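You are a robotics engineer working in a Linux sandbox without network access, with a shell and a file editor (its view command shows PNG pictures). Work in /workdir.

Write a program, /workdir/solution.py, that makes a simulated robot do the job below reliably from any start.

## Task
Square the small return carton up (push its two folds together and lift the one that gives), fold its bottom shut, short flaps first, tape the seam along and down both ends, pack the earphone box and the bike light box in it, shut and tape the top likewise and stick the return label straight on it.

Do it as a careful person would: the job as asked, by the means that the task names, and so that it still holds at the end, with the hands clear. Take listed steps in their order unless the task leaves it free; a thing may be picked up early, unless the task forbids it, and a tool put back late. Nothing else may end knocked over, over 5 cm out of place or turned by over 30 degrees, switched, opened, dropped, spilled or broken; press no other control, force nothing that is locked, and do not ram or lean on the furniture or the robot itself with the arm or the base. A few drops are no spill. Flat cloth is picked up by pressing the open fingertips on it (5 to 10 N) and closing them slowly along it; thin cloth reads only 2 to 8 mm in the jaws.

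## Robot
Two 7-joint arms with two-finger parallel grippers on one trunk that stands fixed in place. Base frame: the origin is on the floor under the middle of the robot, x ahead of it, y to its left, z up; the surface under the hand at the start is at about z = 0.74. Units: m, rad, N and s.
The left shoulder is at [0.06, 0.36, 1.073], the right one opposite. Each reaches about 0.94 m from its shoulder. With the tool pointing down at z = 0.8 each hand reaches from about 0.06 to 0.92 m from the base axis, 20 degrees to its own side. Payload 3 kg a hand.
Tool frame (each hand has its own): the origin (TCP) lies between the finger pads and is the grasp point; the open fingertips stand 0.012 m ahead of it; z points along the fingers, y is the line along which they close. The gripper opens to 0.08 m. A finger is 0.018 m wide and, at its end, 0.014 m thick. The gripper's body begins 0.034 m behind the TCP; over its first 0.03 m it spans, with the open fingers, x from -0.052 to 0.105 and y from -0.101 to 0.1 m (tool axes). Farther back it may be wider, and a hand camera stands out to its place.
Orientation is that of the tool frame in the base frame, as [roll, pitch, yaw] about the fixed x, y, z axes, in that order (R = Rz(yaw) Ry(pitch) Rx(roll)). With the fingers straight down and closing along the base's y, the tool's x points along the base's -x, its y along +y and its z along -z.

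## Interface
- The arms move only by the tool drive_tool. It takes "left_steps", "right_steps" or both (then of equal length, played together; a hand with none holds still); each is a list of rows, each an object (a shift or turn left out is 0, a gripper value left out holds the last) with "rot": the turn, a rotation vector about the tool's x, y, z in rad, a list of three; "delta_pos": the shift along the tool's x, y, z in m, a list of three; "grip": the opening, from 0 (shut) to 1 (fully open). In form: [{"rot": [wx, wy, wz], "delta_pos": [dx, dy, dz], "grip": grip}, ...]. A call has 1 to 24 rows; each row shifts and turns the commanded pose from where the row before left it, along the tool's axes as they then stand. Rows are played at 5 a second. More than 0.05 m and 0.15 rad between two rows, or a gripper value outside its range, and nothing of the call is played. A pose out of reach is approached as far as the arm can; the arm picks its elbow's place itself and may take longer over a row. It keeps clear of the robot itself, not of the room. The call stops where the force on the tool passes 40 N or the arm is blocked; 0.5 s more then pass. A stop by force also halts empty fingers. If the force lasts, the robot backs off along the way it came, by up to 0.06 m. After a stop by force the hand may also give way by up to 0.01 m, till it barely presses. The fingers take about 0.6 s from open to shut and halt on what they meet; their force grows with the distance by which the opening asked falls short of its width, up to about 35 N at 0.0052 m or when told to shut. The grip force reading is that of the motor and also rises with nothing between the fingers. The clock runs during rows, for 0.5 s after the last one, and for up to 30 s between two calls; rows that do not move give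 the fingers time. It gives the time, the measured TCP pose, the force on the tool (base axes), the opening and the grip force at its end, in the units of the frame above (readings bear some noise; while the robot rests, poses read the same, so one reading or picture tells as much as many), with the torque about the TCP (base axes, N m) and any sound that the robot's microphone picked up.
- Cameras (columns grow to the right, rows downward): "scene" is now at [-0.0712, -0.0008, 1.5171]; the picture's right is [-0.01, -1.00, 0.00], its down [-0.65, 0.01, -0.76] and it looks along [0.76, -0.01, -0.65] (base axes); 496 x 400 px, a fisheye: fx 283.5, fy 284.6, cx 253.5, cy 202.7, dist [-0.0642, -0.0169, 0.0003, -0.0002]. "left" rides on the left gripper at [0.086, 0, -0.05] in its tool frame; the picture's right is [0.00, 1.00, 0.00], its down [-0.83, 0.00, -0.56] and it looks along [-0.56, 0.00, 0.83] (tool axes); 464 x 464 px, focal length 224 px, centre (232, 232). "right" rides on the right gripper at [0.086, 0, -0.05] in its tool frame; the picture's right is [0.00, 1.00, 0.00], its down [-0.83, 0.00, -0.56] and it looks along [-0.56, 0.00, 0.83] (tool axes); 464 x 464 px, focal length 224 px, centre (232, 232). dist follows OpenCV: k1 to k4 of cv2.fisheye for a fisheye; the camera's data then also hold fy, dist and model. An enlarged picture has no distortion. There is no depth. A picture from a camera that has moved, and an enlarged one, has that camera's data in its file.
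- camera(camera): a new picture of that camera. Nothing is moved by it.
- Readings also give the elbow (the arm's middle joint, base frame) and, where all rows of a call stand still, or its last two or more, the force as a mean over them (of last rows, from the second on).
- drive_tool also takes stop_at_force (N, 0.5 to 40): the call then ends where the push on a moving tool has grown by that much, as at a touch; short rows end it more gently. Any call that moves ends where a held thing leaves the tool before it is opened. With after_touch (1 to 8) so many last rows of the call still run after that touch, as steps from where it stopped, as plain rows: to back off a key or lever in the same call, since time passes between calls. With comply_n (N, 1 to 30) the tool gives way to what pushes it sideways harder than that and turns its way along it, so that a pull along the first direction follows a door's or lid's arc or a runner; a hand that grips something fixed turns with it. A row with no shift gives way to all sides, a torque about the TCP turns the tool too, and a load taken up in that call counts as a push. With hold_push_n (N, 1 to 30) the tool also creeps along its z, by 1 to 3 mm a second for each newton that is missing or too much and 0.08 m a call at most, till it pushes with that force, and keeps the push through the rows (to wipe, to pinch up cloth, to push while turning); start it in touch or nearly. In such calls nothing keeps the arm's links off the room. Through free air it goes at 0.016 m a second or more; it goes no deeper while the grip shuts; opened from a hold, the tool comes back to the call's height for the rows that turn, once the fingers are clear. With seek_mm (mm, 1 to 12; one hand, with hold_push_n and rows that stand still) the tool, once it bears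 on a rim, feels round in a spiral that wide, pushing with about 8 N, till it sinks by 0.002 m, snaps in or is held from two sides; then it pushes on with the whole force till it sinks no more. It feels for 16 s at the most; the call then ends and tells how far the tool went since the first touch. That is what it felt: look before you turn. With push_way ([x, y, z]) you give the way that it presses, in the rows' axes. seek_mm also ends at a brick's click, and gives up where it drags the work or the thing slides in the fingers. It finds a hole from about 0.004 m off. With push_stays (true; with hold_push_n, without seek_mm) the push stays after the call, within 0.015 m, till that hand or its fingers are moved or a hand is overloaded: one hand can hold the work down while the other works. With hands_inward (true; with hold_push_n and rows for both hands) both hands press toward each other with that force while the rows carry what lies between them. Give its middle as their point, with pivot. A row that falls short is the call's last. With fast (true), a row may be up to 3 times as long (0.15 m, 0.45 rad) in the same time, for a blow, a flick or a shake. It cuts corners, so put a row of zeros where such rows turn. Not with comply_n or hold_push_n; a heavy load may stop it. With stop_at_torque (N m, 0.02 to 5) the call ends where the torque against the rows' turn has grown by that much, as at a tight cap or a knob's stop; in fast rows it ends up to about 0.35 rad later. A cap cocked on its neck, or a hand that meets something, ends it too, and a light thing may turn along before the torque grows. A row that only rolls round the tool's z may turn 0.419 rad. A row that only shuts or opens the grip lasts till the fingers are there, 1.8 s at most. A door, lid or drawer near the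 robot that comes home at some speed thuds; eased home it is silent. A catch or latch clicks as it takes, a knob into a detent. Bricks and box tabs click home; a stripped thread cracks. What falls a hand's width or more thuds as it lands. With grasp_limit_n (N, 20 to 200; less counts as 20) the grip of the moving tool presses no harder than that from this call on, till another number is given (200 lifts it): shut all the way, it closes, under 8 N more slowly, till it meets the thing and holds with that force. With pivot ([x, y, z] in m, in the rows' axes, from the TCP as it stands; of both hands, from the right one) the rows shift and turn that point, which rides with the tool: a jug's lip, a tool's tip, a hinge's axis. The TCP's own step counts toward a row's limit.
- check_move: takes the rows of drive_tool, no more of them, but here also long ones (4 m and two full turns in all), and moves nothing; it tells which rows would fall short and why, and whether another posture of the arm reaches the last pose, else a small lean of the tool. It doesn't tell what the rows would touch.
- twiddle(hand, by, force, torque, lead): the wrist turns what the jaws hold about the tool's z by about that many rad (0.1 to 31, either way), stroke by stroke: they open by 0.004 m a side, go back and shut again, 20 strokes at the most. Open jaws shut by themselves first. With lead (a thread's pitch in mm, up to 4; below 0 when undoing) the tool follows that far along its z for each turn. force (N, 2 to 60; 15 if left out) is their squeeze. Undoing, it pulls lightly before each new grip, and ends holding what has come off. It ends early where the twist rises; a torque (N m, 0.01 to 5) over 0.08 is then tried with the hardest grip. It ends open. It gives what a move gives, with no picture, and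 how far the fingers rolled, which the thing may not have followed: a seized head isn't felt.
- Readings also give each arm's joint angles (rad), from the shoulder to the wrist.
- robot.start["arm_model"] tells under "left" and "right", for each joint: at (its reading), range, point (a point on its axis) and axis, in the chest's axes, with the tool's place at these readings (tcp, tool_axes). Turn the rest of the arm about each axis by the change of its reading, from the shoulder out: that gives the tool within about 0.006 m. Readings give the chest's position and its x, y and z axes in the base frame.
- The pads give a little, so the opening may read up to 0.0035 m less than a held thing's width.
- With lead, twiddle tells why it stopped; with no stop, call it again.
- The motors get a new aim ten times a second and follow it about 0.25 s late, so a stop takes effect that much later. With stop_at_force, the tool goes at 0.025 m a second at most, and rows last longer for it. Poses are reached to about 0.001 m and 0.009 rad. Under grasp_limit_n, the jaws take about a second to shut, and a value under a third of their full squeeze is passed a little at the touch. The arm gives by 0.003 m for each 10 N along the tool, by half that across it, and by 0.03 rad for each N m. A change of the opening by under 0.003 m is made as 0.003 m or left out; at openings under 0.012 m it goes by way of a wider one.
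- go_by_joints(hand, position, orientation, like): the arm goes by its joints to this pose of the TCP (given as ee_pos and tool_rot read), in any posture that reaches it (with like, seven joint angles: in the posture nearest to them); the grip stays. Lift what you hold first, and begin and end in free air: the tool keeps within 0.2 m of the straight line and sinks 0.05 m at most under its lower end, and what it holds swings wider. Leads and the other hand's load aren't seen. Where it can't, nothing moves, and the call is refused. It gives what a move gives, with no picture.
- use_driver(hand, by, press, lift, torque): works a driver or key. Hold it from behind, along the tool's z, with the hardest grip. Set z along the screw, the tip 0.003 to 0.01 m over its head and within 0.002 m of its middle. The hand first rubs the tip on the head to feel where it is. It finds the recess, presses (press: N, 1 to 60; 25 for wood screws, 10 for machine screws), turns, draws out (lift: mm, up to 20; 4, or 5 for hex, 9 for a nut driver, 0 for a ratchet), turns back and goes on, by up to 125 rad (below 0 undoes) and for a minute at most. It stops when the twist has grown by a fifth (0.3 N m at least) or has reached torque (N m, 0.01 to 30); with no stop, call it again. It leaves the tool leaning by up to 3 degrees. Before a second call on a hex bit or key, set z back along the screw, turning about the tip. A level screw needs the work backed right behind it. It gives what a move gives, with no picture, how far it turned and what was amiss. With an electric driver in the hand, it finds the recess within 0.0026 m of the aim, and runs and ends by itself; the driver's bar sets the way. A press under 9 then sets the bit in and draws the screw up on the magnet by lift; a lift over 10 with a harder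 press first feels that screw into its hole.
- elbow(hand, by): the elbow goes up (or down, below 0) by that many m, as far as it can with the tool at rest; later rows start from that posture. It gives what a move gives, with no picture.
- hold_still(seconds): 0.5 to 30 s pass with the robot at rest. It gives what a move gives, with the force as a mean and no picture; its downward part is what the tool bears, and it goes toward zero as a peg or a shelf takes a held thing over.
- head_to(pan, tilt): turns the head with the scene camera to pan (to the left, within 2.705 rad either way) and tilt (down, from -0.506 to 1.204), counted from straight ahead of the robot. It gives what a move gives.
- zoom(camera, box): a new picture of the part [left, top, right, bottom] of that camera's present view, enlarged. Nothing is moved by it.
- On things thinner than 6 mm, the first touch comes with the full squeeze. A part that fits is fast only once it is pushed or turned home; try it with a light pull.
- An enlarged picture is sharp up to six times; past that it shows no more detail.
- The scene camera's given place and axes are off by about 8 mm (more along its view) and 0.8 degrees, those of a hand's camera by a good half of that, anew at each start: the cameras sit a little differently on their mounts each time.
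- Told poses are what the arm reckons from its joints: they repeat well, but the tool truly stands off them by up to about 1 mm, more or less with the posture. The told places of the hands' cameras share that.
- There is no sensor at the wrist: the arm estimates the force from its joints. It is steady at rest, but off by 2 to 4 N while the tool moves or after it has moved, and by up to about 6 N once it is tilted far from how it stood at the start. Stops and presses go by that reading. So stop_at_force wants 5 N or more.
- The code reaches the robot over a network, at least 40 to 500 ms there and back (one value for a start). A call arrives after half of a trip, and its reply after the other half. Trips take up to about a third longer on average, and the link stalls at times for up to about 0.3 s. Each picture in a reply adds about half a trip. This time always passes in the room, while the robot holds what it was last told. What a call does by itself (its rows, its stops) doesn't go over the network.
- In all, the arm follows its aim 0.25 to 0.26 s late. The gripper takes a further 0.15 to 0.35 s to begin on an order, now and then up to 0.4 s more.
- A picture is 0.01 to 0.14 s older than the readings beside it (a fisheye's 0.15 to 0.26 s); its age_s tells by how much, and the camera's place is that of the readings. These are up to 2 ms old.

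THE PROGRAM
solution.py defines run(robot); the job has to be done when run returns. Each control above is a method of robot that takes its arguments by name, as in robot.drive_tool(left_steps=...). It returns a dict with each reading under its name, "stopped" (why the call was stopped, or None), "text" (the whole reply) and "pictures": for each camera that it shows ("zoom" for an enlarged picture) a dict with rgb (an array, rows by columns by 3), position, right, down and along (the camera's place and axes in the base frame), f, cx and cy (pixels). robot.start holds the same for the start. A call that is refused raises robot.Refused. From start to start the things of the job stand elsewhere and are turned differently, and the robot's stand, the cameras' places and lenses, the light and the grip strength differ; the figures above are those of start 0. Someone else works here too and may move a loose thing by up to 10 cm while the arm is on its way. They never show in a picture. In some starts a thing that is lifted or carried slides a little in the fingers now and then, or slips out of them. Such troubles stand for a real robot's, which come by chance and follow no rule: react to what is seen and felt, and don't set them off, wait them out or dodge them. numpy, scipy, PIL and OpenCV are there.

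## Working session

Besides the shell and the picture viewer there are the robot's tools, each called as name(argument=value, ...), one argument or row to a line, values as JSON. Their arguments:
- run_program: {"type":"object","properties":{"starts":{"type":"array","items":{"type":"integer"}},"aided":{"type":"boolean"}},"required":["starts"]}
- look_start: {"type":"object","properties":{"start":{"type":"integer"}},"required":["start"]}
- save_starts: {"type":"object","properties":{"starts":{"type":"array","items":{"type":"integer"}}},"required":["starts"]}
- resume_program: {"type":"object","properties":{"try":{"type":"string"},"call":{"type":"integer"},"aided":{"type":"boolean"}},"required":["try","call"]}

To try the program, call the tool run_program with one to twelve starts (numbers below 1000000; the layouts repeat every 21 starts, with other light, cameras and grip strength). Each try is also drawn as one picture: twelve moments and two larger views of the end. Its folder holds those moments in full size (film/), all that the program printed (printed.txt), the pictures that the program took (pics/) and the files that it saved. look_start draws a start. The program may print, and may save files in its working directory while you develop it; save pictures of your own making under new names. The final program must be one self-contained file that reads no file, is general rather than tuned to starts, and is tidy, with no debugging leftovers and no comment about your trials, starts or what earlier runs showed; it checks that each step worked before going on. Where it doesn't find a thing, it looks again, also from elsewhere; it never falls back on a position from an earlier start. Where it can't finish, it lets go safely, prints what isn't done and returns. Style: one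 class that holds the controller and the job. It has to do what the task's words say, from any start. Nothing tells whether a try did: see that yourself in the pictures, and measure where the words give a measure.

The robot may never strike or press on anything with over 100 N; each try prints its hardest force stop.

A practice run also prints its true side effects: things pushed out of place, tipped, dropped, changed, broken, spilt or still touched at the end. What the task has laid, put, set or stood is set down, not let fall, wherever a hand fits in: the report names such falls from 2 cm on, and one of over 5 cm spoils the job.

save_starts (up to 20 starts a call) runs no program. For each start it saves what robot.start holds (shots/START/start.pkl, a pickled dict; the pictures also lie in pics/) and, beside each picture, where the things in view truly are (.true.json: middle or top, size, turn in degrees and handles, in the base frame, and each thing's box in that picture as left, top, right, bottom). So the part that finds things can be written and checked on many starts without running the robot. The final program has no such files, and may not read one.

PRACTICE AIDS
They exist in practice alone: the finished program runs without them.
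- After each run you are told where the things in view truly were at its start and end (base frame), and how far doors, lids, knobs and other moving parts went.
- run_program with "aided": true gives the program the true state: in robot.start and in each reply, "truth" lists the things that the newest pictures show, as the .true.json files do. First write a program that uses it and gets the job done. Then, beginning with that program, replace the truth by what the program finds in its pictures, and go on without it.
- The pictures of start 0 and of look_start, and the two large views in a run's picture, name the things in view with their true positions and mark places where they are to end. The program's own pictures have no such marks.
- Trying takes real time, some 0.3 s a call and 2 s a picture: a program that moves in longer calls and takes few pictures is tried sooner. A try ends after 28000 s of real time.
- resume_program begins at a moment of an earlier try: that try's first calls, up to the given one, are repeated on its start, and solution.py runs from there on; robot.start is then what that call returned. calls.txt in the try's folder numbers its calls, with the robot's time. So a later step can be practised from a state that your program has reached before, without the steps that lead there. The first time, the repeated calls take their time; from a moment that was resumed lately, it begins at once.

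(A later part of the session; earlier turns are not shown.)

```bash
cd /workdir && ls && wc -l job.py && sed -n 1,420p job.py
```

```text
base.py
dev.py
dr.sh
ed.py
el.sh
ends.py
exp.py
exp0.py
final.py
g.sh
job.py
kin.py
kp.py
last.sh
lg.sh
looks.py
lr.sh
mk.sh
mk2.py
mont.py
old
pics
runs
see.py
shots
sm.sh
solution.py
sq.py
start0
tmp
tv.py
tv2.py
vis.py
x.py
x_drop.py
x_end.py
x_slip.py
x_sq.py
1736 job.py
"""Squares, folds, tapes, packs and labels the small return carton with two arms."""
from types import SimpleNamespace

import cv2
import numpy as np
from scipy.spatial.transform import Rotation

Trouble = RuntimeError

# The robot. Lengths are in metres, angles in degrees, joint angles in radians.
HANDS = ('left', 'right')
SIDE = {'left': 1, 'right': -1}
HOME = {'left': [-0.13, -0.36, 0.0, 2.25, 0.0, 1.27, -0.13], 'right': [0.33, -0.37, -0.17, 2.25, -0.06, 1.27, 0.18]}
LOOKOUTS = ((0.5, 0.3, 1.16, 180), (0.6, 0.3, 1.12, 140), (0.55, 0.16, 1.2, 180), (0.62, 0.22, 1.1, 215))
SHOULDER = np.array([0.06, 0.36])
TIP = 0.012
CAMERA = np.array([0.086, 0.0, -0.05])

# The carton: its measures, the height of its upper hinges in each stance and the angles at which its flaps rest.
TABLE = 0.74
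HALF_L, HALF_W, WALL, FLAP, CARD = 0.11, 0.075, 0.096, 0.076, 0.0035
RIMS = {'flat': TABLE + 0.045, 'lying': TABLE + 0.12, 'bottom up': TABLE + FLAP + WALL, 'upright': TABLE + CARD + WALL}
OPEN, SPREAD, FOLDED, SHUT = (0, 0, 0, 0), (-28, -28, 0, 0), (52, 52, 88, 88), (90, 90, 90, 90)
SHORT_FOLD = 69
ENDS = {'far end': 1, 'near end': -1}

# The boxes (width, length, height), the tape gun and the label.
BOXES = {'earphone box': (0.054, 0.088, 0.034), 'bike light box': (0.046, 0.115, 0.040)}
PACKING_TILT = 16
GUN_GRIP = np.array([-0.051, -0.017, TABLE + 0.029])
GUN_UPRIGHT = np.array([[0.0, 1, 0], [0, 0, 1], [1, 0, 0]])
GUN_RESTS = {'flat': (0, 0), 'on its back': (0, 184), 'on its rim': (-90, -21), 'on its edge': (90, -7)}
UPTURNED_GRIP = np.array([0.128, -0.017, TABLE + 0.019])
RAISED_HEAD = np.array([0.115, 0.028, TABLE + 0.135])
ROLLER = np.array([-0.191, -0.0345, 0.0])
ROLLER_R, HANDLE_WIDTH, GUN_LEAN, TAIL = 0.011, 0.022, 88, 0.056
LABEL_HALF, LABEL_TAB, LABEL_PITCH, FEEDER = (0.05, 0.033), 0.03, 60, 0.815

# How far each thing's tint stands out from the table's.
CONTRAST = {'carton': 0.118, 'tape': 0.45, 'earphone box': 1.0, 'bike light box': 0.8, 'tape gun': 1.1, 'whole gun': 1.2,
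            'label': 0.9}


# -------------------------------------------------------------------- geometry

def vec(*values):
    return np.array(values, float)


def up(height):
    return vec(0, 0, height)


def sin(degrees):
    return np.sin(np.radians(degrees))


def cos(degrees):
    return np.cos(np.radians(degrees))


def turning(rotation_vector):
    return Rotation.from_rotvec(rotation_vector, degrees=True).as_matrix()


def rx(degrees):
    return turning([degrees, 0, 0])


def ry(degrees):
    return turning([0, degrees, 0])


def rz(degrees):
    return turning([0, 0, degrees])


def wrap(angle, period=360.0, middle=0.0):
    return (angle - middle + period / 2) % period - period / 2 + middle


def down(camera_side, tilt=0.0):
    """Fingers down, the hand camera toward an azimuth and raised by a tilt."""
    return rz(camera_side) @ np.diag([1.0, -1.0, -1.0]) @ ry(tilt)


def bearing(hand, x, y):
    """The direction from a hand's shoulder to a spot."""
    return np.degrees(np.arctan2(y - SHOULDER[1] * SIDE[hand], x - SHOULDER[0]))


def stretch(hand, x, y):
    """The distance from a hand's shoulder to a spot, seen from above."""
    return np.hypot(y - SHOULDER[1] * SIDE[hand], x - SHOULDER[0])


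def pressing(hand, point, camera_side):
    """The pose of a shut hand whose fingertips bear on a point; it leans as far as the reach needs."""
    lean = np.clip((stretch(hand, *point[:2]) - 0.76) / 0.003, 0, 40)
    axes = turning(rz(bearing(hand, *point[:2])) @ vec(0, -lean, 0)) @ down(camera_side)
    return point - TIP * axes[:, 2] + up(abs(axes[2, :2]) @ vec(0.009, 0.011)), axes, 0.0


def frame(x, y, yaw, z=0.0):
    """A place on the table, which carries points and hand poses (position, axes, opening) to and from the base frame."""
    origin, axes = vec(x, y, z), rz(yaw)
    return SimpleNamespace(x=x, y=y, yaw=yaw, origin=origin, axes=axes,
                           point=lambda p: origin + p @ axes.T, local=lambda p: (p - origin) @ axes,
                           pose=lambda p, turn, opening=None: (origin + axes @ p, axes @ turn, opening))


def between(start, goal, share):
    return frame(*(vec(start.x, start.y, start.yaw) * (1 - share) + vec(goal.x, goal.y, goal.yaw) * share))


def close(one, other, distance, angle):
    return np.hypot(one.x - other.x, one.y - other.y) < distance and abs(one.yaw - other.yaw) < angle


# -------------------------------------------------------------------- shapes, as lists of convex solids

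def block(xs, ys, zs):
    return np.array([(x, y, z) for x in xs for y in ys for z in zs], float)


def prism(plan, *levels):
    return np.array([(x, y, z) for x, y in plan for z in levels])


def circle(x, y, radius):
    return [(x + radius * cos(angle), y + radius * sin(angle)) for angle in range(0, 360, 20)]


def span(half, middle=0.0):
    return middle - half, middle + half


def placed(solids, x, y, yaw, z=0.0):
    axes = rz(yaw)
    return [solid @ axes.T + vec(x, y, z) for solid in solids]


def sleeve(shear, lower, upper):
    """The carton's walls and flaps about its middle. Flap angles run: left, right, near, far."""
    solids = []
    sides = ((90, HALF_L, HALF_W, 0.0), (-90, HALF_L, HALF_W, 0.0), (180, HALF_W, HALF_L, 0.004), (0, HALF_W, HALF_L, 0.004))
    for (turn, half, out, drop), low, high in zip(sides, lower, upper):
        panels = [block((0, CARD), span(half + CARD / 2), span(WALL / 2 - drop / 2))]
        for side, angle in ((-1, low), (1, high)):
            flap = block((0, CARD), span(half - 0.002), (0, FLAP)) @ ry(-angle).T + up(WALL / 2 - drop)
            panels.append(flap * vec(1, 1, side))
        solids += placed([panel + vec(out, 0, 0) for panel in panels], 0, 0, turn)
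    return [solid @ np.array([[1, 0, 0], [sin(shear), cos(shear), 0], [0, 0, 1]]) for solid in solids]


def carton_shape(stance, flaps):
    """The carton in a stance and with its upper flaps at given angles, by its place and its shear."""
    def shape(x, y, yaw, shear=0.0):
        if stance == 'flat':
            return placed([block(span(FLAP + WALL / 2), span(HALF_L + HALF_W - CARD), (0, 0.012)),
                           block(span(WALL / 2), span(HALF_L + HALF_W), (0, 0.012))], x, y, yaw, TABLE)
        if stance == 'lying':
            solids = [solid[:, [2, 0, 1]] for solid in sleeve(shear, OPEN, OPEN)]
            return placed(solids, x, y, yaw, TABLE + CARD + HALF_W * cos(shear))
        return placed(sleeve(shear, OPEN if stance == 'bottom up' else SHUT, flaps), x, y, yaw, RIMS[stance] - WALL / 2)
    return shape


def slab_shape(half_length, half_width, *levels):
    return lambda x, y, yaw: placed([block(span(half_length), span(half_width), levels)], x, y, yaw)


def handle_solid():
    return block((-0.1005, 0.029), span(0.0104), span(0.0155, 0.001))


def gun_shape(x, y, yaw):
    """The red parts of the gun as it lies flat."""
    return placed([handle_solid() + GUN_GRIP, prism(circle(0.0367, 0.009, 0.0366), TABLE + 0.058)], x, y, yaw)


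def gun_parts(rest, x=0.0, y=0.0, yaw=0.0):
    """The gun's handle, roll, run of tape and side plate, rolled and pitched as it has come to rest."""
    roll, pitch = GUN_RESTS[rest]
    parts = [handle_solid() + GUN_GRIP - up(TABLE), prism(circle(0.038, 0.01, 0.053), 0.005, 0.054),
             prism([(0.08, 0.03), (0.133, -0.06), (0.152, -0.048)], 0.005, 0.053),
             prism([(-0.04, -0.037), (-0.04, 0.024), (0.07, 0.024), (0.16, -0.058)], 0.0)]
    parts = [part @ (ry(pitch) @ rx(roll)).T for part in parts]
    return placed(parts, x, y, yaw, TABLE - np.vstack(parts)[:, 2].min())


def model(kind):
    """The shape of a loose thing, the level of its plan, the period of its turn and the hand that looks for it."""
    if kind in BOXES:
        width, length, height = BOXES[kind]
        return slab_shape(length / 2, width / 2, TABLE, TABLE + height), TABLE + height / 2, 180, 'left'
    if kind == 'label':
        return slab_shape(*LABEL_HALF, FEEDER + 0.0015), FEEDER, 180, 'right'
    return gun_shape, TABLE + 0.05, 360, 'right'


# -------------------------------------------------------------------- pictures

def project(picture, points):
    local = (points - picture.position) @ picture.axes
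    return picture.centre + picture.f * local[..., :2] / np.maximum(local[..., 2:], 1e-3)


def sample(image, pixels):
    flat = pixels.reshape(-1, pixels.shape[-2], 2).astype(np.float32)
    return cv2.remap(image, flat, None, cv2.INTER_LINEAR, borderValue=[np.nan] * 3).reshape(pixels.shape[:-1] + image.shape[2:])


def colours(picture, points):
    return sample(cv2.blur(picture.rgb, (3, 3)), project(picture, points))


def cover(picture, solids):
    mask = np.zeros(picture.rgb.shape[:2], np.float32)
    for solid in solids:
        hull = cv2.convexHull(np.clip(project(picture, solid), -3000, 3000).astype(np.float32))
        cv2.fillConvexPoly(mask, np.round(hull * 16).astype(np.int32), 1.0, shift=4)
    return mask


def grid(z, step):
    xs, ys = np.meshgrid(np.arange(0.45, 1.06, step), np.arange(-0.66, 0.68, step), indexing='ij')
    return np.dstack([xs, ys, np.full_like(xs, z)])


def tint(rgb, kind):
    r, g, b = np.moveaxis(np.log(rgb + 2.0), -1, 0)
    return {'carton': 2 * g - r - b, 'tape': g - b, 'earphone box': b - np.maximum(r, g),
            'bike light box': g - np.maximum(r, b), 'tape gun': r - g - np.maximum(g - b, 0),
            'whole gun': 2 * r - g - b, 'label': np.minimum(g, b)}[kind] / CONTRAST[kind]


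def likeness(picture, kind):
    """A function that tells how much a colour is that of a kind of thing: 0 for the table's, 1 for the thing's."""
    table = sample(cv2.blur(picture.rgb, (5, 5)), project(picture, grid(TABLE, 0.01)[12:50, 20:122]))
    table = table[np.isfinite(table[..., 0])]
    level = np.percentile(tint(table, kind), 35 if kind == 'carton' else 50) if table.size else 0
    return lambda rgb: np.clip(np.nan_to_num(tint(rgb, kind) - level), -0.3, 1.3)


def share_like(picture, kind, points, least=0.5):
    """The share of some points that show a kind of thing's colour."""
    return np.mean(likeness(picture, kind)(colours(picture, points[None])) > least)


def outline(picture, solids, piece):
    """Pieces of the solids' common outline, as weights on their corners, with outward normals and chords."""
    corners = np.vstack(solids)
    pixels = project(picture, corners)
    weights, chords, first = [], [], 0
    for solid in solids:
        hull = first + cv2.convexHull(pixels[first:first + len(solid)].astype(np.float32), returnPoints=False)[:, 0]
        first += len(solid)
        for i, j in zip(hull, np.roll(hull, -1)):
            count = int(np.linalg.norm(corners[j] - corners[i]) / piece + 0.6)
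            for share in (np.arange(count) + 0.5) / max(count, 1):
                weights.append(np.bincount([i, j], [1 - share, share], len(corners)))
                chords.append((pixels[j] - pixels[i]) / count)
    weights, chords = np.array(weights), np.array(chords)
    normals = chords[:, ::-1] * vec(1, -1) / (np.linalg.norm(chords, axis=1, keepdims=True) + 1e-9)
    beyond = project(picture, weights @ corners) + 2 * normals
    free = sample(cover(picture, solids), beyond[None])[0] < 0.1
    return weights[free], normals[free], chords[free]


def edges(picture, like, pixels, normals, chords, step):
    """Where a thing's colour ends near pieces of its outline, in pixels outward, and how clearly."""
    along = chords[:, None, None] * np.linspace(-0.45, 0.45, 9)[:, None]
    across = normals[:, None, None] * (step[:, None] * np.arange(-20, 21))[..., None, None]
    profile = sample(picture.rgb, pixels[:, None, None] + along + across).mean(2)
    profile[~np.isfinite(profile).all((1, 2))] = 0
    alike = like(profile)
    best = 6 + np.cumsum(alike - alike.mean(1, keepdims=True), 1)[:, 6:34].argmax(1)
    near = np.take_along_axis(profile, (best[:, None] + np.arange(-5, 7))[..., None], 1)
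    inner, outer = near[:, :3].mean(1), near[:, -3:].mean(1)
    way = inner - outer - 0.7 * (inner - outer).mean(1, keepdims=True)
    inside = np.einsum('nkc,nc->nk', near - outer[:, None], way) / (((inner - outer) * way).sum(1, keepdims=True) + 1e-6)
    return (best - 25.5 + np.clip(inside, 0, 1).sum(1)) * step, like(inner) - like(outer)


def fit(views, guess, spread, reaches, piece):
    """Adjusts values till the shape of each view (picture, likeness, shape) lies on the edges in its picture.
    Also gives the share of the outlines that does."""
    values, spread, quality = vec(*guess), vec(*spread), 0.0
    for reach in reaches:
        found = []
        for picture, like, shape in views:
            solids = shape(*values)
            weights, normals, chords = outline(picture, solids, piece)
            if len(weights) == 0:
                return values, 0.0
            points = weights @ np.vstack(solids)
            pixels = project(picture, points)
            scale = picture.f / np.maximum((points - picture.position) @ picture.axes[:, 2], 1e-3)
            miss, clarity = edges(picture, like, pixels, normals, chords, np.maximum(0.6, reach / 14 * scale))
            moves = [project(picture, weights @ np.vstack(shape(*(values + 1e-3 * step)))) - pixels for step in np.diag(spread)]
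            found.append(np.column_stack([miss / scale, clarity, (np.array(moves) * normals).sum(2).T / scale[:, None] / 1e-3]))
        miss, clarity, slope = np.hsplit(np.vstack(found), [1, 2])
        change = np.zeros((len(values), 1))
        for width in (1.0, 0.5, 0.3, 0.2, 0.15):
            weight = np.clip(2.5 * clarity - 0.3, 0, 1) / ((width * reach) ** 2 + (miss - slope @ change) ** 2)
            change = np.linalg.solve(slope.T @ (weight * slope) + np.eye(len(values)),
                                     slope.T @ (weight * miss) - ((values - guess) / spread)[:, None])
        values += change[:, 0] * spread
        quality = np.mean((clarity > 0.3) & (abs(miss - slope @ change) < 0.8 * reach))
    return values, quality


def spots(pictures, kind, shape, z, period, leftmost=1.0):
    """For each turn of a shape: how well its plan matches the pictures on a level, and its best place."""
    step = 0.004
    points = grid(z, step)
    plan = np.min([np.clip(likeness(picture, kind)(colours(picture, points)), 0, 1) for picture in pictures], 0)
    gaps = np.ones((5, 5) if kind in ('carton', 'tape gun') else (11, 11))
    plan = cv2.morphologyEx(plan, cv2.MORPH_CLOSE, gaps) * (points[..., 1] < leftmost)
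    found = []
    for yaw in np.arange(-period / 2, period / 2, 5):
        mask = np.zeros((131, 131), np.uint8)
        solids = shape(0, 0, yaw)
        for solid in [np.vstack(solids)] if kind == 'carton' else solids:
            cv2.fillConvexPoly(mask, cv2.convexHull(np.round(solid[:, 1::-1] / step + 65).astype(np.int32)), 1)
        ring = cv2.dilate(mask, np.ones((9, 9))) - mask
        score = cv2.filter2D(plan, -1, mask / mask.sum() - ring / ring.sum(), borderType=cv2.BORDER_CONSTANT)
        where = np.unravel_index(score.argmax(), score.shape)
        found.append((score[where], (*points[where][:2], yaw)))
    return found


def match_fallen_gun(picture):
    """The score, place and rest with which the whole gun fits the red and orange patches of a picture best."""
    like, rgb, points = likeness(picture, 'whole gun'), cv2.blur(picture.rgb, (3, 3)), grid(TABLE + 0.04, 0.005)
    pixels = project(picture, points)
    count, patches = cv2.connectedComponents((like(rgb) > 0.4).astype(np.uint8))
    red = (likeness(picture, 'tape gun')(rgb) > 0.5) & (patches > 0) & (cover(picture, [points[::10, ::10].reshape(-1, 3)]) > 0)
    red = np.bincount(patches[red], minlength=count)
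    seen = (red > 0.1 * red.max())[patches]

    def middle(mask):
        weights = np.nan_to_num(sample(mask.astype(np.float32), pixels))
        return np.tensordot(weights, points[..., :2], 2) / (weights.sum() + 1e-6)

    def expected(rest, place):
        *parts, plate = gun_parts(rest, *place)
        plate_in_front = np.cross(plate[1] - plate[0], plate[2] - plate[0]) @ (picture.position - plate[0]) > 0
        return cover(picture, parts) > cover(picture, [plate]) * plate_in_front

    def overlap(rest, place):
        mask = expected(rest, place)
        return np.count_nonzero(patches[mask]) / (np.sum(mask | seen) + 1)

    def match(rest, guess):
        place, quality = fit([(picture, like, lambda *place: gun_parts(rest, *place)[:3])], guess, (0.03, 0.03, 20),
                             (0.03, 0.02, 0.012, 0.008, 0.005, 0.004), 0.008)
        return overlap(rest, place) + quality / 2, tuple(place), rest

    spot = middle(seen)
    guesses = [(rest, (*(2 * spot - middle(expected(rest, (*spot, yaw)))), yaw)) for rest in GUN_RESTS for yaw in range(0, 360, 12)]
    return max(match(*guess) for guess in sorted(guesses, key=lambda guess: overlap(*guess))[-10:])


class Job:
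    """Drives the robot and does the job, step by step, looking after each step whether it worked."""

    def __init__(self, robot):
        self.robot = robot
        self.mishaps = (Trouble, robot.Refused)
        self.now = robot.start
        self.aim = {hand: (self.position(hand), self.axes(hand)) for hand in HANDS}
        self.heard = ''
        self.mounts = {hand: (np.zeros(3), np.zeros(3)) for hand in HANDS}
        self.pictures = []
        self.things, self.rests = {}, {}
        self.carton = frame(0.7, 0.0, 0.0)
        self.stance, self.flaps, self.shear = 'flat', OPEN, 0.0
        self.front_is_left = True
        self.gun_home = frame(0.0, 0.0, 0.0)
        self.gun_slide = np.zeros(2)
        self.idle_load = np.zeros(4)
        self.taped, self.taped_spots = set(), []
        self.packed = {}
        self.carried = None

    # ---------------------------------------------------------------- motion

    def position(self, hand):
        return np.array(self.now[hand + '_ee_pos'], float)

    def axes(self, hand):
        return Rotation.from_euler('xyz', self.now[hand + '_tool_rot']).as_matrix()

    def force(self, hand):
        return np.array(self.now.get(hand + '_mean force') or self.now[hand + '_ft_force'], float)

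    def opening(self, hand):
        return self.now[hand + '_grip_width']

    def lag(self, hand):
        """How far something holds a hand off its aim."""
        return self.position(hand) - self.aim[hand][0]

    def note(self, reply):
        self.now = reply
        self.heard += ' '.join(line for line in reply['text'].splitlines() if line.startswith('heard'))
        return reply

    def plan(self, paths, step, turn):
        """Cuts way points (position, axes, opening) into rows that sink slowly; also gives the aim after each row."""
        rows, aims = {hand: [] for hand in paths}, {hand: [] for hand in paths}
        last = {hand: self.aim[hand] for hand in paths}
        for k in range(max(len(path) for path in paths.values())):
            legs, count = {}, 1
            for hand, path in paths.items():
                p, axes, opening = (tuple(path[min(k, len(path) - 1)]) + (None, None))[:3]
                shift = p - last[hand][0]
                spin = np.zeros(3) if axes is None else Rotation.from_matrix(last[hand][1].T @ axes).as_rotvec()
```

```bash
cd /workdir && sed -n 420,860p job.py
```

```text
                spin = np.zeros(3) if axes is None else Rotation.from_matrix(last[hand][1].T @ axes).as_rotvec()
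                legs[hand] = shift, spin, opening
                needed = max(np.linalg.norm(shift) / step, np.linalg.norm(spin) / turn, -shift[2] / 0.015)
                count = max(count, int(np.ceil(needed - 1e-6)))
            for hand, (shift, spin, opening) in legs.items():
                for _ in range(count):
                    p, axes = last[hand]
                    row = {'delta_pos': (axes.T @ shift / count).tolist(), 'rot': (spin / count).tolist()}
                    if opening is not None:
                        row['grip'] = float(np.clip(opening / 0.08, 0, 1))
                    last[hand] = p + shift / count, axes @ Rotation.from_rotvec(spin / count).as_matrix()
                    rows[hand].append(row)
                    aims[hand].append(last[hand])
        return rows, aims

    def move(self, left=None, right=None, step=0.04, turn=0.14, rest=0, slack=0.01, **options):
        """Moves one hand or both through way points. A stop is trouble, and so is ending over slack short."""
        paths = {hand: way if isinstance(way, list) else [way] for hand, way in zip(HANDS, (left, right)) if way is not None}
        rows, aims = self.plan(paths, step, turn)
        for hand in paths:
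            rows[hand] += [{'delta_pos': [0.0, 0.0, 0.0]}] * rest
            aims[hand] += aims[hand][-1:] * rest
        total = len(next(iter(rows.values())))
        size = int(np.ceil(total / np.ceil(total / 24)))
        for first in range(0, total, size):
            steps = {hand + '_steps': rows[hand][first:first + size] for hand in paths}
            resting = {hand: (self.position(hand), self.axes(hand)) for hand in HANDS if hand not in paths}
            reply = self.note(self.robot.drive_tool(**steps, **options))
            short = [hand for hand in paths if hand + ' hand out of reach' in reply['text']]
            for hand in paths:
                arrived = not reply['stopped'] and hand not in short
                self.aim[hand] = aims[hand][min(first + size, total) - 1] if arrived else (self.position(hand), self.axes(hand))
            if reply['stopped']:
                self.aim.update(resting)
                if 'left the tool' in reply['stopped']:
                    self.carried = None
                raise Trouble(reply['stopped'])
            if any(np.linalg.norm(self.position(hand) - aims[hand][-1][0]) > slack for hand in short):
                raise Trouble('the %s hand cannot reach its aim' % short[0])
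            if short:
                return

    def go(self, hand, *ways, **options):
        self.move(**{hand: list(ways)}, **options)

    def both(self, *ways, **options):
        """Moves both hands through way points, each given as a pose for either hand."""
        self.move(**{hand: [way[hand] for way in ways] for hand in HANDS}, **options)

    def shift(self, hand, by, **options):
        self.go(hand, (self.aim[hand][0] + by,), **options)

    def jump(self, hand, pose, like):
        """Goes to a pose by the joints, in the posture nearest to the given one."""
        turn = Rotation.from_matrix(pose[1] @ ry(1e-3)).as_euler('xyz')
        try:
            reply = self.robot.go_by_joints(hand=hand, position=pose[0].tolist(), orientation=turn.tolist(), like=list(like))
        except self.robot.Refused:
            self.go(hand, pose[:2], step=0.03, turn=0.08)
            return
        self.note(reply)
        self.aim[hand] = (self.position(hand), self.axes(hand)) if reply['stopped'] else pose[:2]
        if reply['stopped']:
            raise Trouble(reply['stopped'])

    def raise_elbow(self):
        """Keeps the right elbow from swinging out toward the wall."""
        self.note(self.robot.elbow(hand='right', by=0.15))

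    def grip(self, hand, opening, limit=None):
        options = {} if limit is None else {'grasp_limit_n': limit}
        self.note(self.robot.drive_tool(**{hand + '_steps': [{'grip': opening / 0.08}]}, **options))

    def wait(self, seconds):
        self.note(self.robot.hold_still(seconds=seconds))

    @staticmethod
    def parked(hand):
        return vec(0.5, 0.3 * SIDE[hand], 1.16), down(180)

    def is_parked(self, hand):
        return np.linalg.norm(self.aim[hand][0] - self.parked(hand)[0]) < 0.002

    def park(self, *hands):
        """Takes hands up and out of the way, and their arms into the usual posture."""
        paths = {}
        for hand in hands:
            x, y, z = self.aim[hand][0]
            twist = abs(vec(*self.now[hand + '_joint angles']) - HOME[hand])
            wound_up = twist[6] > 2.4 or hand == 'right' and twist[2] > 0.15
            if not self.is_parked(hand):
                paths[hand] = [(vec(min(x, 0.74), y, max(z, self.rim + 0.11, 0.95)),)] + [self.parked(hand)] * (not wound_up)
        if paths:
            self.move(**paths)
        for hand in hands:
            if not self.is_parked(hand) or abs(self.now[hand + '_joint angles'][2] - HOME[hand][2]) > 0.15:
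                self.jump(hand, self.parked(hand), HOME[hand])

    def withdraw(self, hand):
        """Opens a hand a little, draws it back along its fingers and parks it."""
        if self.is_parked(hand):
            return
        p, axes = self.aim[hand]
        back = p - 0.06 * axes[:, 2]
        self.grip(hand, min(0.08, self.opening(hand) + 0.03))
        self.go(hand, (back,), (vec(back[0], back[1], max(back[2], 1.06)),), step=0.025, slack=1.0)
        self.jump(hand, self.parked(hand), HOME[hand])

    def let_go(self):
        """After a mishap: sets down what a hand still carries and frees both hands."""
        carried, self.carried = self.carried, None
        remedies = [lambda hand=hand: self.withdraw(hand) for hand in HANDS * 2]
        if carried and self.opening(carried.hand) > 0.015:
            remedies.insert(0, carried.set_down)
        for remedy in remedies:
            try:
                remedy()
            except self.mishaps as mishap:
                print('While letting go:', mishap)

    def attempt(self, action, *args):
        """Does something and tells whether it went without a mishap."""
        try:
            action(*args)
        except self.mishaps as mishap:
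            print('Mishap:', mishap)
            self.let_go()
            return False
        return True

    # ---------------------------------------------------------------- looking

    @property
    def rim(self):
        return RIMS[self.stance]

    def picture(self, hand):
        """A new picture of a hand's camera, placed as the camera truly sits on its mount."""
        shot = self.robot.camera(camera=hand)['pictures'][hand]
        tcp, tool = self.position(hand), self.axes(hand)
        shift, turn = self.mounts[hand]
        spin = tool @ turning(turn) @ tool.T
        return SimpleNamespace(rgb=np.asarray(shot['rgb'], np.float32), f=shot['f'], centre=vec(shot['cx'], shot['cy']) - 0.5,
                               position=tcp + spin @ (vec(*shot['position']) + tool @ shift - tcp),
                               axes=spin @ np.array([shot['right'], shot['down'], shot['along']]).T, tcp=tcp, tool=tool)

    def calibrate_by_pads(self, hand):
        """Finds how far a camera sits off its told place from where it sees its own finger pads."""
        picture, inner = self.picture(hand), self.opening(hand) / 2
        pads = [block(span(0.009), (side * inner, side * (inner + 0.0085)), span(0.009)) for side in (1, -1)]

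        def shape(*shift):
            return [picture.tcp + (pad - vec(*shift)) @ picture.tool.T for pad in pads]

        def like(rgb):
            return np.clip((2.6 - rgb.mean(-1) / dark) / 1.6, -0.3, 1.3)

        dark = np.percentile(picture.rgb.mean(2)[cover(picture, shape(0, 0, 0)) > 0], 30) + 1e-3
        shift, quality = fit([(picture, like, shape)], [0] * 3, [0.005] * 3, (0.012, 0.008, 0.005, 0.003, 0.002, 0.002), 0.003)
        if quality > 0.4:
            self.mounts[hand] = shift, np.zeros(3)
        self.report('pads %s %s %.2f' % (hand, np.round(shift * 1000, 1), quality))

    def calibrate_by_carton(self, pictures):
        """Finds how each camera is turned on its mount from pairs of pictures of the flat carton."""
        def view(picture, first):
            def shape(x, y, yaw, *turns):
                spin = picture.tool @ turning(turns[first:first + 3]) @ picture.tool.T
                return [picture.tcp + (solid - picture.tcp) @ spin for solid in carton_shape('flat', OPEN)(x, y, yaw)]
            return picture, likeness(picture, 'carton'), shape

        views = [view(picture, 3 * (k % 2)) for k, picture in enumerate(pictures)]
        values, quality = fit(views, [self.carton.x, self.carton.y, self.carton.yaw] + [0] * 6, [0.02, 0.02, 5] + [0.3] * 6,
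                              (0.02, 0.012, 0.008, 0.005, 0.004, 0.003), 0.02)
        if quality > 0.5:
            self.mounts = {hand: (self.mounts[hand][0], turn) for hand, turn in zip(HANDS, (values[3:6], values[6:]))}
        self.report('mounts %s %.2f' % (np.round(values[3:], 2), quality))

    def see(self, kind, hand):
        """Looks for a loose thing in a new picture and tells whether it is there."""
        shape, level, period, _ = model(kind)
        picture = self.picture(hand)
        guesses = spots([picture], kind, shape, level, period, self.gun_home.y - 0.05 if kind == 'label' else 1.0)
        best, known = max(guesses), self.things.get(kind)
        rivals = [best, max((score, guess) for score, guess in guesses if abs(wrap(guess[2] - best[1][2], period)) > 60)]
        if known:
            rivals.append((best[0] - 0.15, (known.x, known.y, known.yaw)))
        views, reaches = [(picture, likeness(picture, kind), shape)], (0.018, 0.012, 0.008, 0.005, 0.004, 0.003)
        fits = [(score, guess, *fit(views, guess, (0.02, 0.02, 10), reaches, 0.008)) for score, guess in rivals]
        score, guess, values, quality = max(fits, key=lambda found: found[0] + found[3])
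        found = score > 0.3 and (kind in BOXES or score + quality > 1.05)
        place, rest = values if quality > 0.4 else guess, 'flat'
        if kind == 'tape gun' and known and score + quality < 1.35:
            match = match_fallen_gun(picture)
            if match[0] > 0.85:
                found, (_, place, rest) = True, match
        if found:
            x, y, yaw = place
            self.things[kind] = frame(x, y, wrap(yaw, period, 90 * (kind in BOXES)), FEEDER if kind == 'label' else 0)
            self.rests[kind] = rest
        self.report('see %s %.2f %.2f %s' % (kind, score, quality, found and rest.split()[-1]))
        return found

    def search(self, kind):
        """Looks over the table for a loose thing, from one place after another."""
        for hand in sorted(HANDS, key=lambda hand: hand != model(kind)[3]):
            self.park(hand)
            for x, y, z, side in LOOKOUTS:
                self.go(hand, (vec(x, y * SIDE[hand], z), down(side * SIDE[hand]), 0.08), rest=2, slack=1.0)
                if self.see(kind, hand):
                    self.park(hand)
                    return
            self.park(hand)
        raise Trouble('the %s is not to be seen' % kind)

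    def approach(self, kind, hover):
        """Hovers over a loose thing until a close picture shows it where the hand expects it, and gives its place."""
        _, _, period, hand = model(kind)
        for _ in range(4):
            expected = self.things[kind]
            hover(expected)
            if not self.see(kind, hand):
                self.withdraw(hand)
                self.search(kind)
                continue
            found = self.things[kind]
            if close(frame(found.x, found.y, wrap(found.yaw, period, expected.yaw)), expected, 0.02, 15):
                return found
        raise Trouble('the %s does not stay in its place' % kind)

    def view_carton(self, azimuth):
        """Takes pictures of the carton from the left and the right, each from an azimuth counted from straight ahead."""
        distance, slant = (0.46, 34) if self.stance == 'flat' else (0.42, 42)
        middle = 0 if self.stance in ('flat', 'lying') else self.work_place().yaw
        poses = {}
        for hand in HANDS:
            side = middle + SIDE[hand] * azimuth
            camera = self.carton.point(up(self.rim - 0.04)) + distance * rz(side) @ vec(sin(slant), 0, cos(slant))
            poses[hand] = camera - down(side, 26 - slant) @ CAMERA, down(side, 26 - slant), 0.08
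        self.both(poses, rest=2, slack=1.0)
        self.pictures = [self.picture(hand) for hand in HANDS]

    def match_carton(self, pictures, states):
        """The quality, place, shear and state (stance, flaps) that fit pictures best; what is expected is favoured."""
        likes = [likeness(picture, 'carton') for picture in pictures]

        def match(state, guess, favour):
            views = [(picture, like, carton_shape(*state)) for picture, like in zip(pictures, likes)]
            (x, y, yaw, shear), quality = fit(views, guess, (0.02, 0.02, 8, 3), (0.04, 0.03, 0.02, 0.012, 0.008, 0.005, 0.004), 0.02)
            return quality + favour + 0.03 * (state == states[0]), frame(x, y, wrap(yaw, 180, self.carton.yaw)), shear, state

        def places(state, shear):
            return spots(pictures, 'carton', lambda *place: carton_shape(*state)(*place, shear), RIMS[state[0]] - 0.04, 180)[::3]

        forms = [(state, shear) for state in states for shear in ((0, -45, -80) if state[0] == 'lying' else (0,))]
        matches = [match(state, (self.carton.x, self.carton.y, self.carton.yaw, shear), 0) for state, shear in forms]
        if max(found[0] for found in matches) < 0.65:
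            matches += [match(state, (*place, shear), -0.06) for state, shear in forms for _, place in places(state, shear)]
        return max(matches, key=lambda found: found[0])

    def find_carton(self, *states):
        """Finds where the carton is and which of some states it is in; the first is the expected one."""
        self.attempt(self.park, *HANDS)
        for azimuth, least in ((130, 0.5), (105, 0.42), (140, 0.4), (120, 0.35)):
            if not self.attempt(self.view_carton, azimuth):
                continue
            quality, place, shear, state = self.match_carton(self.pictures, states or [(self.stance, self.flaps)])
            self.report('match %.2f %.1f %s' % (quality, shear, state))
            if quality > least:
                in_full_view = close(place, self.carton, 0.05, 360)
                self.carton, self.shear, (self.stance, self.flaps) = place, shear, state
                if in_full_view:
                    self.report('found carton')
                    return
        raise Trouble('the carton is not to be seen')

    def survey(self):
        """Calibrates the hand cameras and finds all things."""
        self.both({hand: (*self.parked(hand), 0.08) for hand in HANDS}, rest=2)
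        for hand in HANDS:
            self.calibrate_by_pads(hand)
        overview = [self.picture(hand) for hand in HANDS]
        self.carton = self.match_carton(overview, [('flat', OPEN)])[1]
        self.find_carton()
        overview += self.pictures
        self.view_carton(90)
        self.calibrate_by_carton(overview + self.pictures)
        self.search('tape gun')
        gun = self.things['tape gun']
        self.gun_home = gun
        for kind in ('label', *BOXES):
            self.search(kind)
        self.gun_home = frame(*gun.point(vec(0, self.gun_crowding(), 0))[:2], gun.yaw)

    # ---------------------------------------------------------------- places

    def squaring_place(self):
        return frame(0.655, max(0.035, self.gun_home.y + 0.32), 0)

    def work_place(self):
        """Where the carton is folded and taped: clear of the gun, its seam toward the right arm."""
        y = np.clip(self.gun_home.y + 0.22, 0.0, 0.09)
        return frame(0.64 - 0.15 * y, y, -18 + 75 * y)

    def box_row(self):
        return max(0.445, self.squaring_place().y + 0.33)

    def at(self, x, y, z, axes, opening=None):
        """A pose given along the carton's seam, across it and above the hinges of its long flaps."""
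        return self.carton.pose(vec(x, y, self.rim + z), axes, opening)

    # ---------------------------------------------------------------- boxes

    @staticmethod
    def box_grip(name, box, tilt):
        """The grip on a box from above and its lean along the box; with no tilt given it leans as the reach needs."""
        outward = bearing('left', box.x, box.y)
        side, across, depth = wrap(box.yaw, 180, outward + 72), 0.0, -0.001
        if tilt is None:
            lean = np.clip((stretch('left', box.x, box.y) - 0.765) / 0.0042, 0, 15)
            tilt, across, depth = lean * cos(side - outward), lean * sin(side - outward), 0.008
        return box.point(up(TABLE + BOXES[name][2] - depth)), down(side, tilt) @ rx(-across), tilt

    def draw_box_nearer(self, name):
        """Presses on a box that lies too far off for a grip and slides it within reach."""
        def on_top(box, height):
            return pressing('left', box.point(up(TABLE + BOXES[name][2] + height)), bearing('left', box.x, box.y) + 10)

        def hover(box):
            p, axes, _ = on_top(box, 0.06)
            self.go('left', (p - 0.06 * axes[:, 2], axes), rest=2, slack=0.05)

        self.go('left', (vec(0.6, 0.36, 1.02), down(100), 0.08))
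        start = self.approach(name, hover)
        goal = frame(0.82, max(start.y, 0.26), 0)
        self.go('left', on_top(start, 0.012), step=0.015, rest=2)
        self.go('left', on_top(start, -0.002), step=0.004, rest=2)
        self.report('box pressed')
        self.go('left', *[on_top(between(start, goal, share), -0.002) for share in np.linspace(0.1, 1, 10)], step=0.012, rest=1)
        self.report('box drawn')
        self.go('left', on_top(goal, 0.08), step=0.02)

    def take_box(self, name, tilt=None):
        """Grips a box gently and lifts it. Gives how far the hand is above the box's foot, and the box's height."""
        def hover(box):
            p, axes, _ = self.box_grip(name, box, tilt)
            self.go('left', (p - 0.1 * axes[:, 2] * vec(1, 1, 0) + up(0.1), axes), rest=2)

        self.go('left', (vec(0.6, 0.36, 1.02), down(100), 0.08))
        p, axes, tilt = self.box_grip(name, self.approach(name, hover), tilt)
        self.go('left', (p - 0.045 * axes[:, 2], axes), (p, axes), step=0.02, rest=1, stop_at_force=15)
        self.grip('left', 0.0, limit=20)
        self.report('gripped ' + name)
        width, _, height = BOXES[name]
        if not height - 0.005 < self.opening('left') < width + 0.006:
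            raise Trouble('the %s is not in the hand' % name)
        on_its_side = self.opening('left') < (width + height) / 2 - 0.002
        self.carried = SimpleNamespace(hand='left', set_down=lambda: self.put_box_aside(name, p[2], tilt))
        self.shift('left', up(0.02), step=0.01)
        self.shift('left', up(0.03) - 0.04 * axes[:, 2] * vec(1, 1, 0), step=0.02)
        return p[2] - TABLE, width if on_its_side else height

    def put_box_aside(self, name, height, tilt):
        """Sets the carried box down in the row to the left of the carton, away from the other box."""
        others = [self.things[other].origin for other in BOXES if other != name and other not in self.packed]
        places = [vec(x, self.box_row(), 0) for x in (0.63, 0.76, 0.695, 0.80)]
        place = max(places, key=lambda p: min([np.linalg.norm(p - other) for other in others] + [0.125]))
        x, y, z = self.aim['left'][0]
        if y < 0.3 and self.stance == 'upright':
            self.shift('left', up(max(0.0, 0.98 - z)), step=0.02)
        self.go('left', (place + up(self.aim['left'][0][2]), down(90, tilt)), (place + up(height + 0.03),))
        self.go('left', (place + up(height + 0.003),), step=0.015, rest=1)
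        self.carried = None
        self.grip('left', 0.08)
        self.shift('left', up(0.1))

    def move_box(self, name):
        self.take_box(name)
        self.carried.set_down()

    def set_aside(self, name, nearest):
        """Sees to it that a box lies within easy reach and no farther right than a line."""
        for tries_left in range(7, -1, -1):
            self.search(name)
            box = self.things[name]
            if box.y > nearest and box.x < 0.81:
                return
            if tries_left:
                self.attempt(self.draw_box_nearer if stretch('left', box.x, box.y) > 0.803 else self.move_box, name)
        raise Trouble('the %s cannot be set aside' % name)

    def clear_work_area(self):
        for name in sorted(BOXES, key=lambda name: self.things[name].x):
            self.set_aside(name, self.box_row() - 0.03)

    # ---------------------------------------------------------------- squaring

    def slide_flat(self):
        """Presses on the flat carton with both hands and slides it square in front of the robot."""
        start, goal = self.carton, self.squaring_place()

        def hands(place, height):
            return {hand: pressing(hand, place.point(vec(-0.02, 0.125 * SIDE[hand], TABLE + 2 * CARD + height)), 90 * SIDE[hand])
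                    for hand in HANDS}

        aside = frame(start.x, max(start.y, 0.3 * start.y + 0.7 * goal.y), start.yaw)
        self.both(hands(start, 0.17), hands(start, 0.015))
        self.both(hands(start, -0.002), step=0.005, rest=2)
        self.both(*[hands(between(aside, goal, share), -0.002) for share in np.linspace(0, 1, 6)], step=0.012, rest=1)
        self.both(hands(goal, 0.08), step=0.02)
        self.carton = goal

    def push_folds_together(self):
        """Pushes the two folds together, lifts the right one and bends the tube past square till it stays."""
        first = 2 if self.stance == 'flat' else max(2, 89 + self.shear)
        x, y = self.carton.x, self.carton.y + HALF_W * cos(first)
        tube = min(y, 0.11)

        def base(angle):
            return np.interp(angle, [max(first, 15), max(first + 6, 48)], [y, tube])

        def right(angle, gap=0.0, height=0.0):
            hinge = vec(x, base(angle) - HALF_L - 2 * HALF_W * cos(angle), TABLE + CARD + 2 * HALF_W * sin(angle))
            return hinge + vec(0, -0.007 - gap, 0.0115 + height), down(-90, np.interp(angle, [84, 88], [-5, 0])), 0.055

        def left(angle, gap=0.0, height=0.0):
            edge = vec(x, base(angle) + HALF_L + 0.0025 + gap, TABLE + height + np.interp(angle, [0, 40, 85], [0.0035, 0.006, 0.028]))
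            axes = down(90, -np.interp(angle, [0, 45, 85], [8, 10, 38]))
            return edge - axes @ vec(-0.009, 0, TIP), axes, 0.055

        def hands(angle, gap=None, height=0.0):
            gap = -np.interp(angle, [8, 30, 50], [0.009, 0.002, 0.0]) if gap is None else gap
            return {'left': left(angle, gap, height), 'right': right(angle, gap, height)}

        self.both(hands(first, 0.012, 0.06))
        self.both(hands(first, 0.012, 0.007), step=0.02, rest=1)
        self.both(hands(first, 0.012), hands(first, 0.0), hands(first), step=0.002, rest=1)
        self.report('squeezed')
        self.stance = 'lying'
        for angles in ([3, 4, 5, 6, 8, 10, 12, 15, 18], range(21, 52, 3), range(54, 85, 3)):
            self.both(*[hands(max(angle, first)) for angle in angles], rest=2)
```

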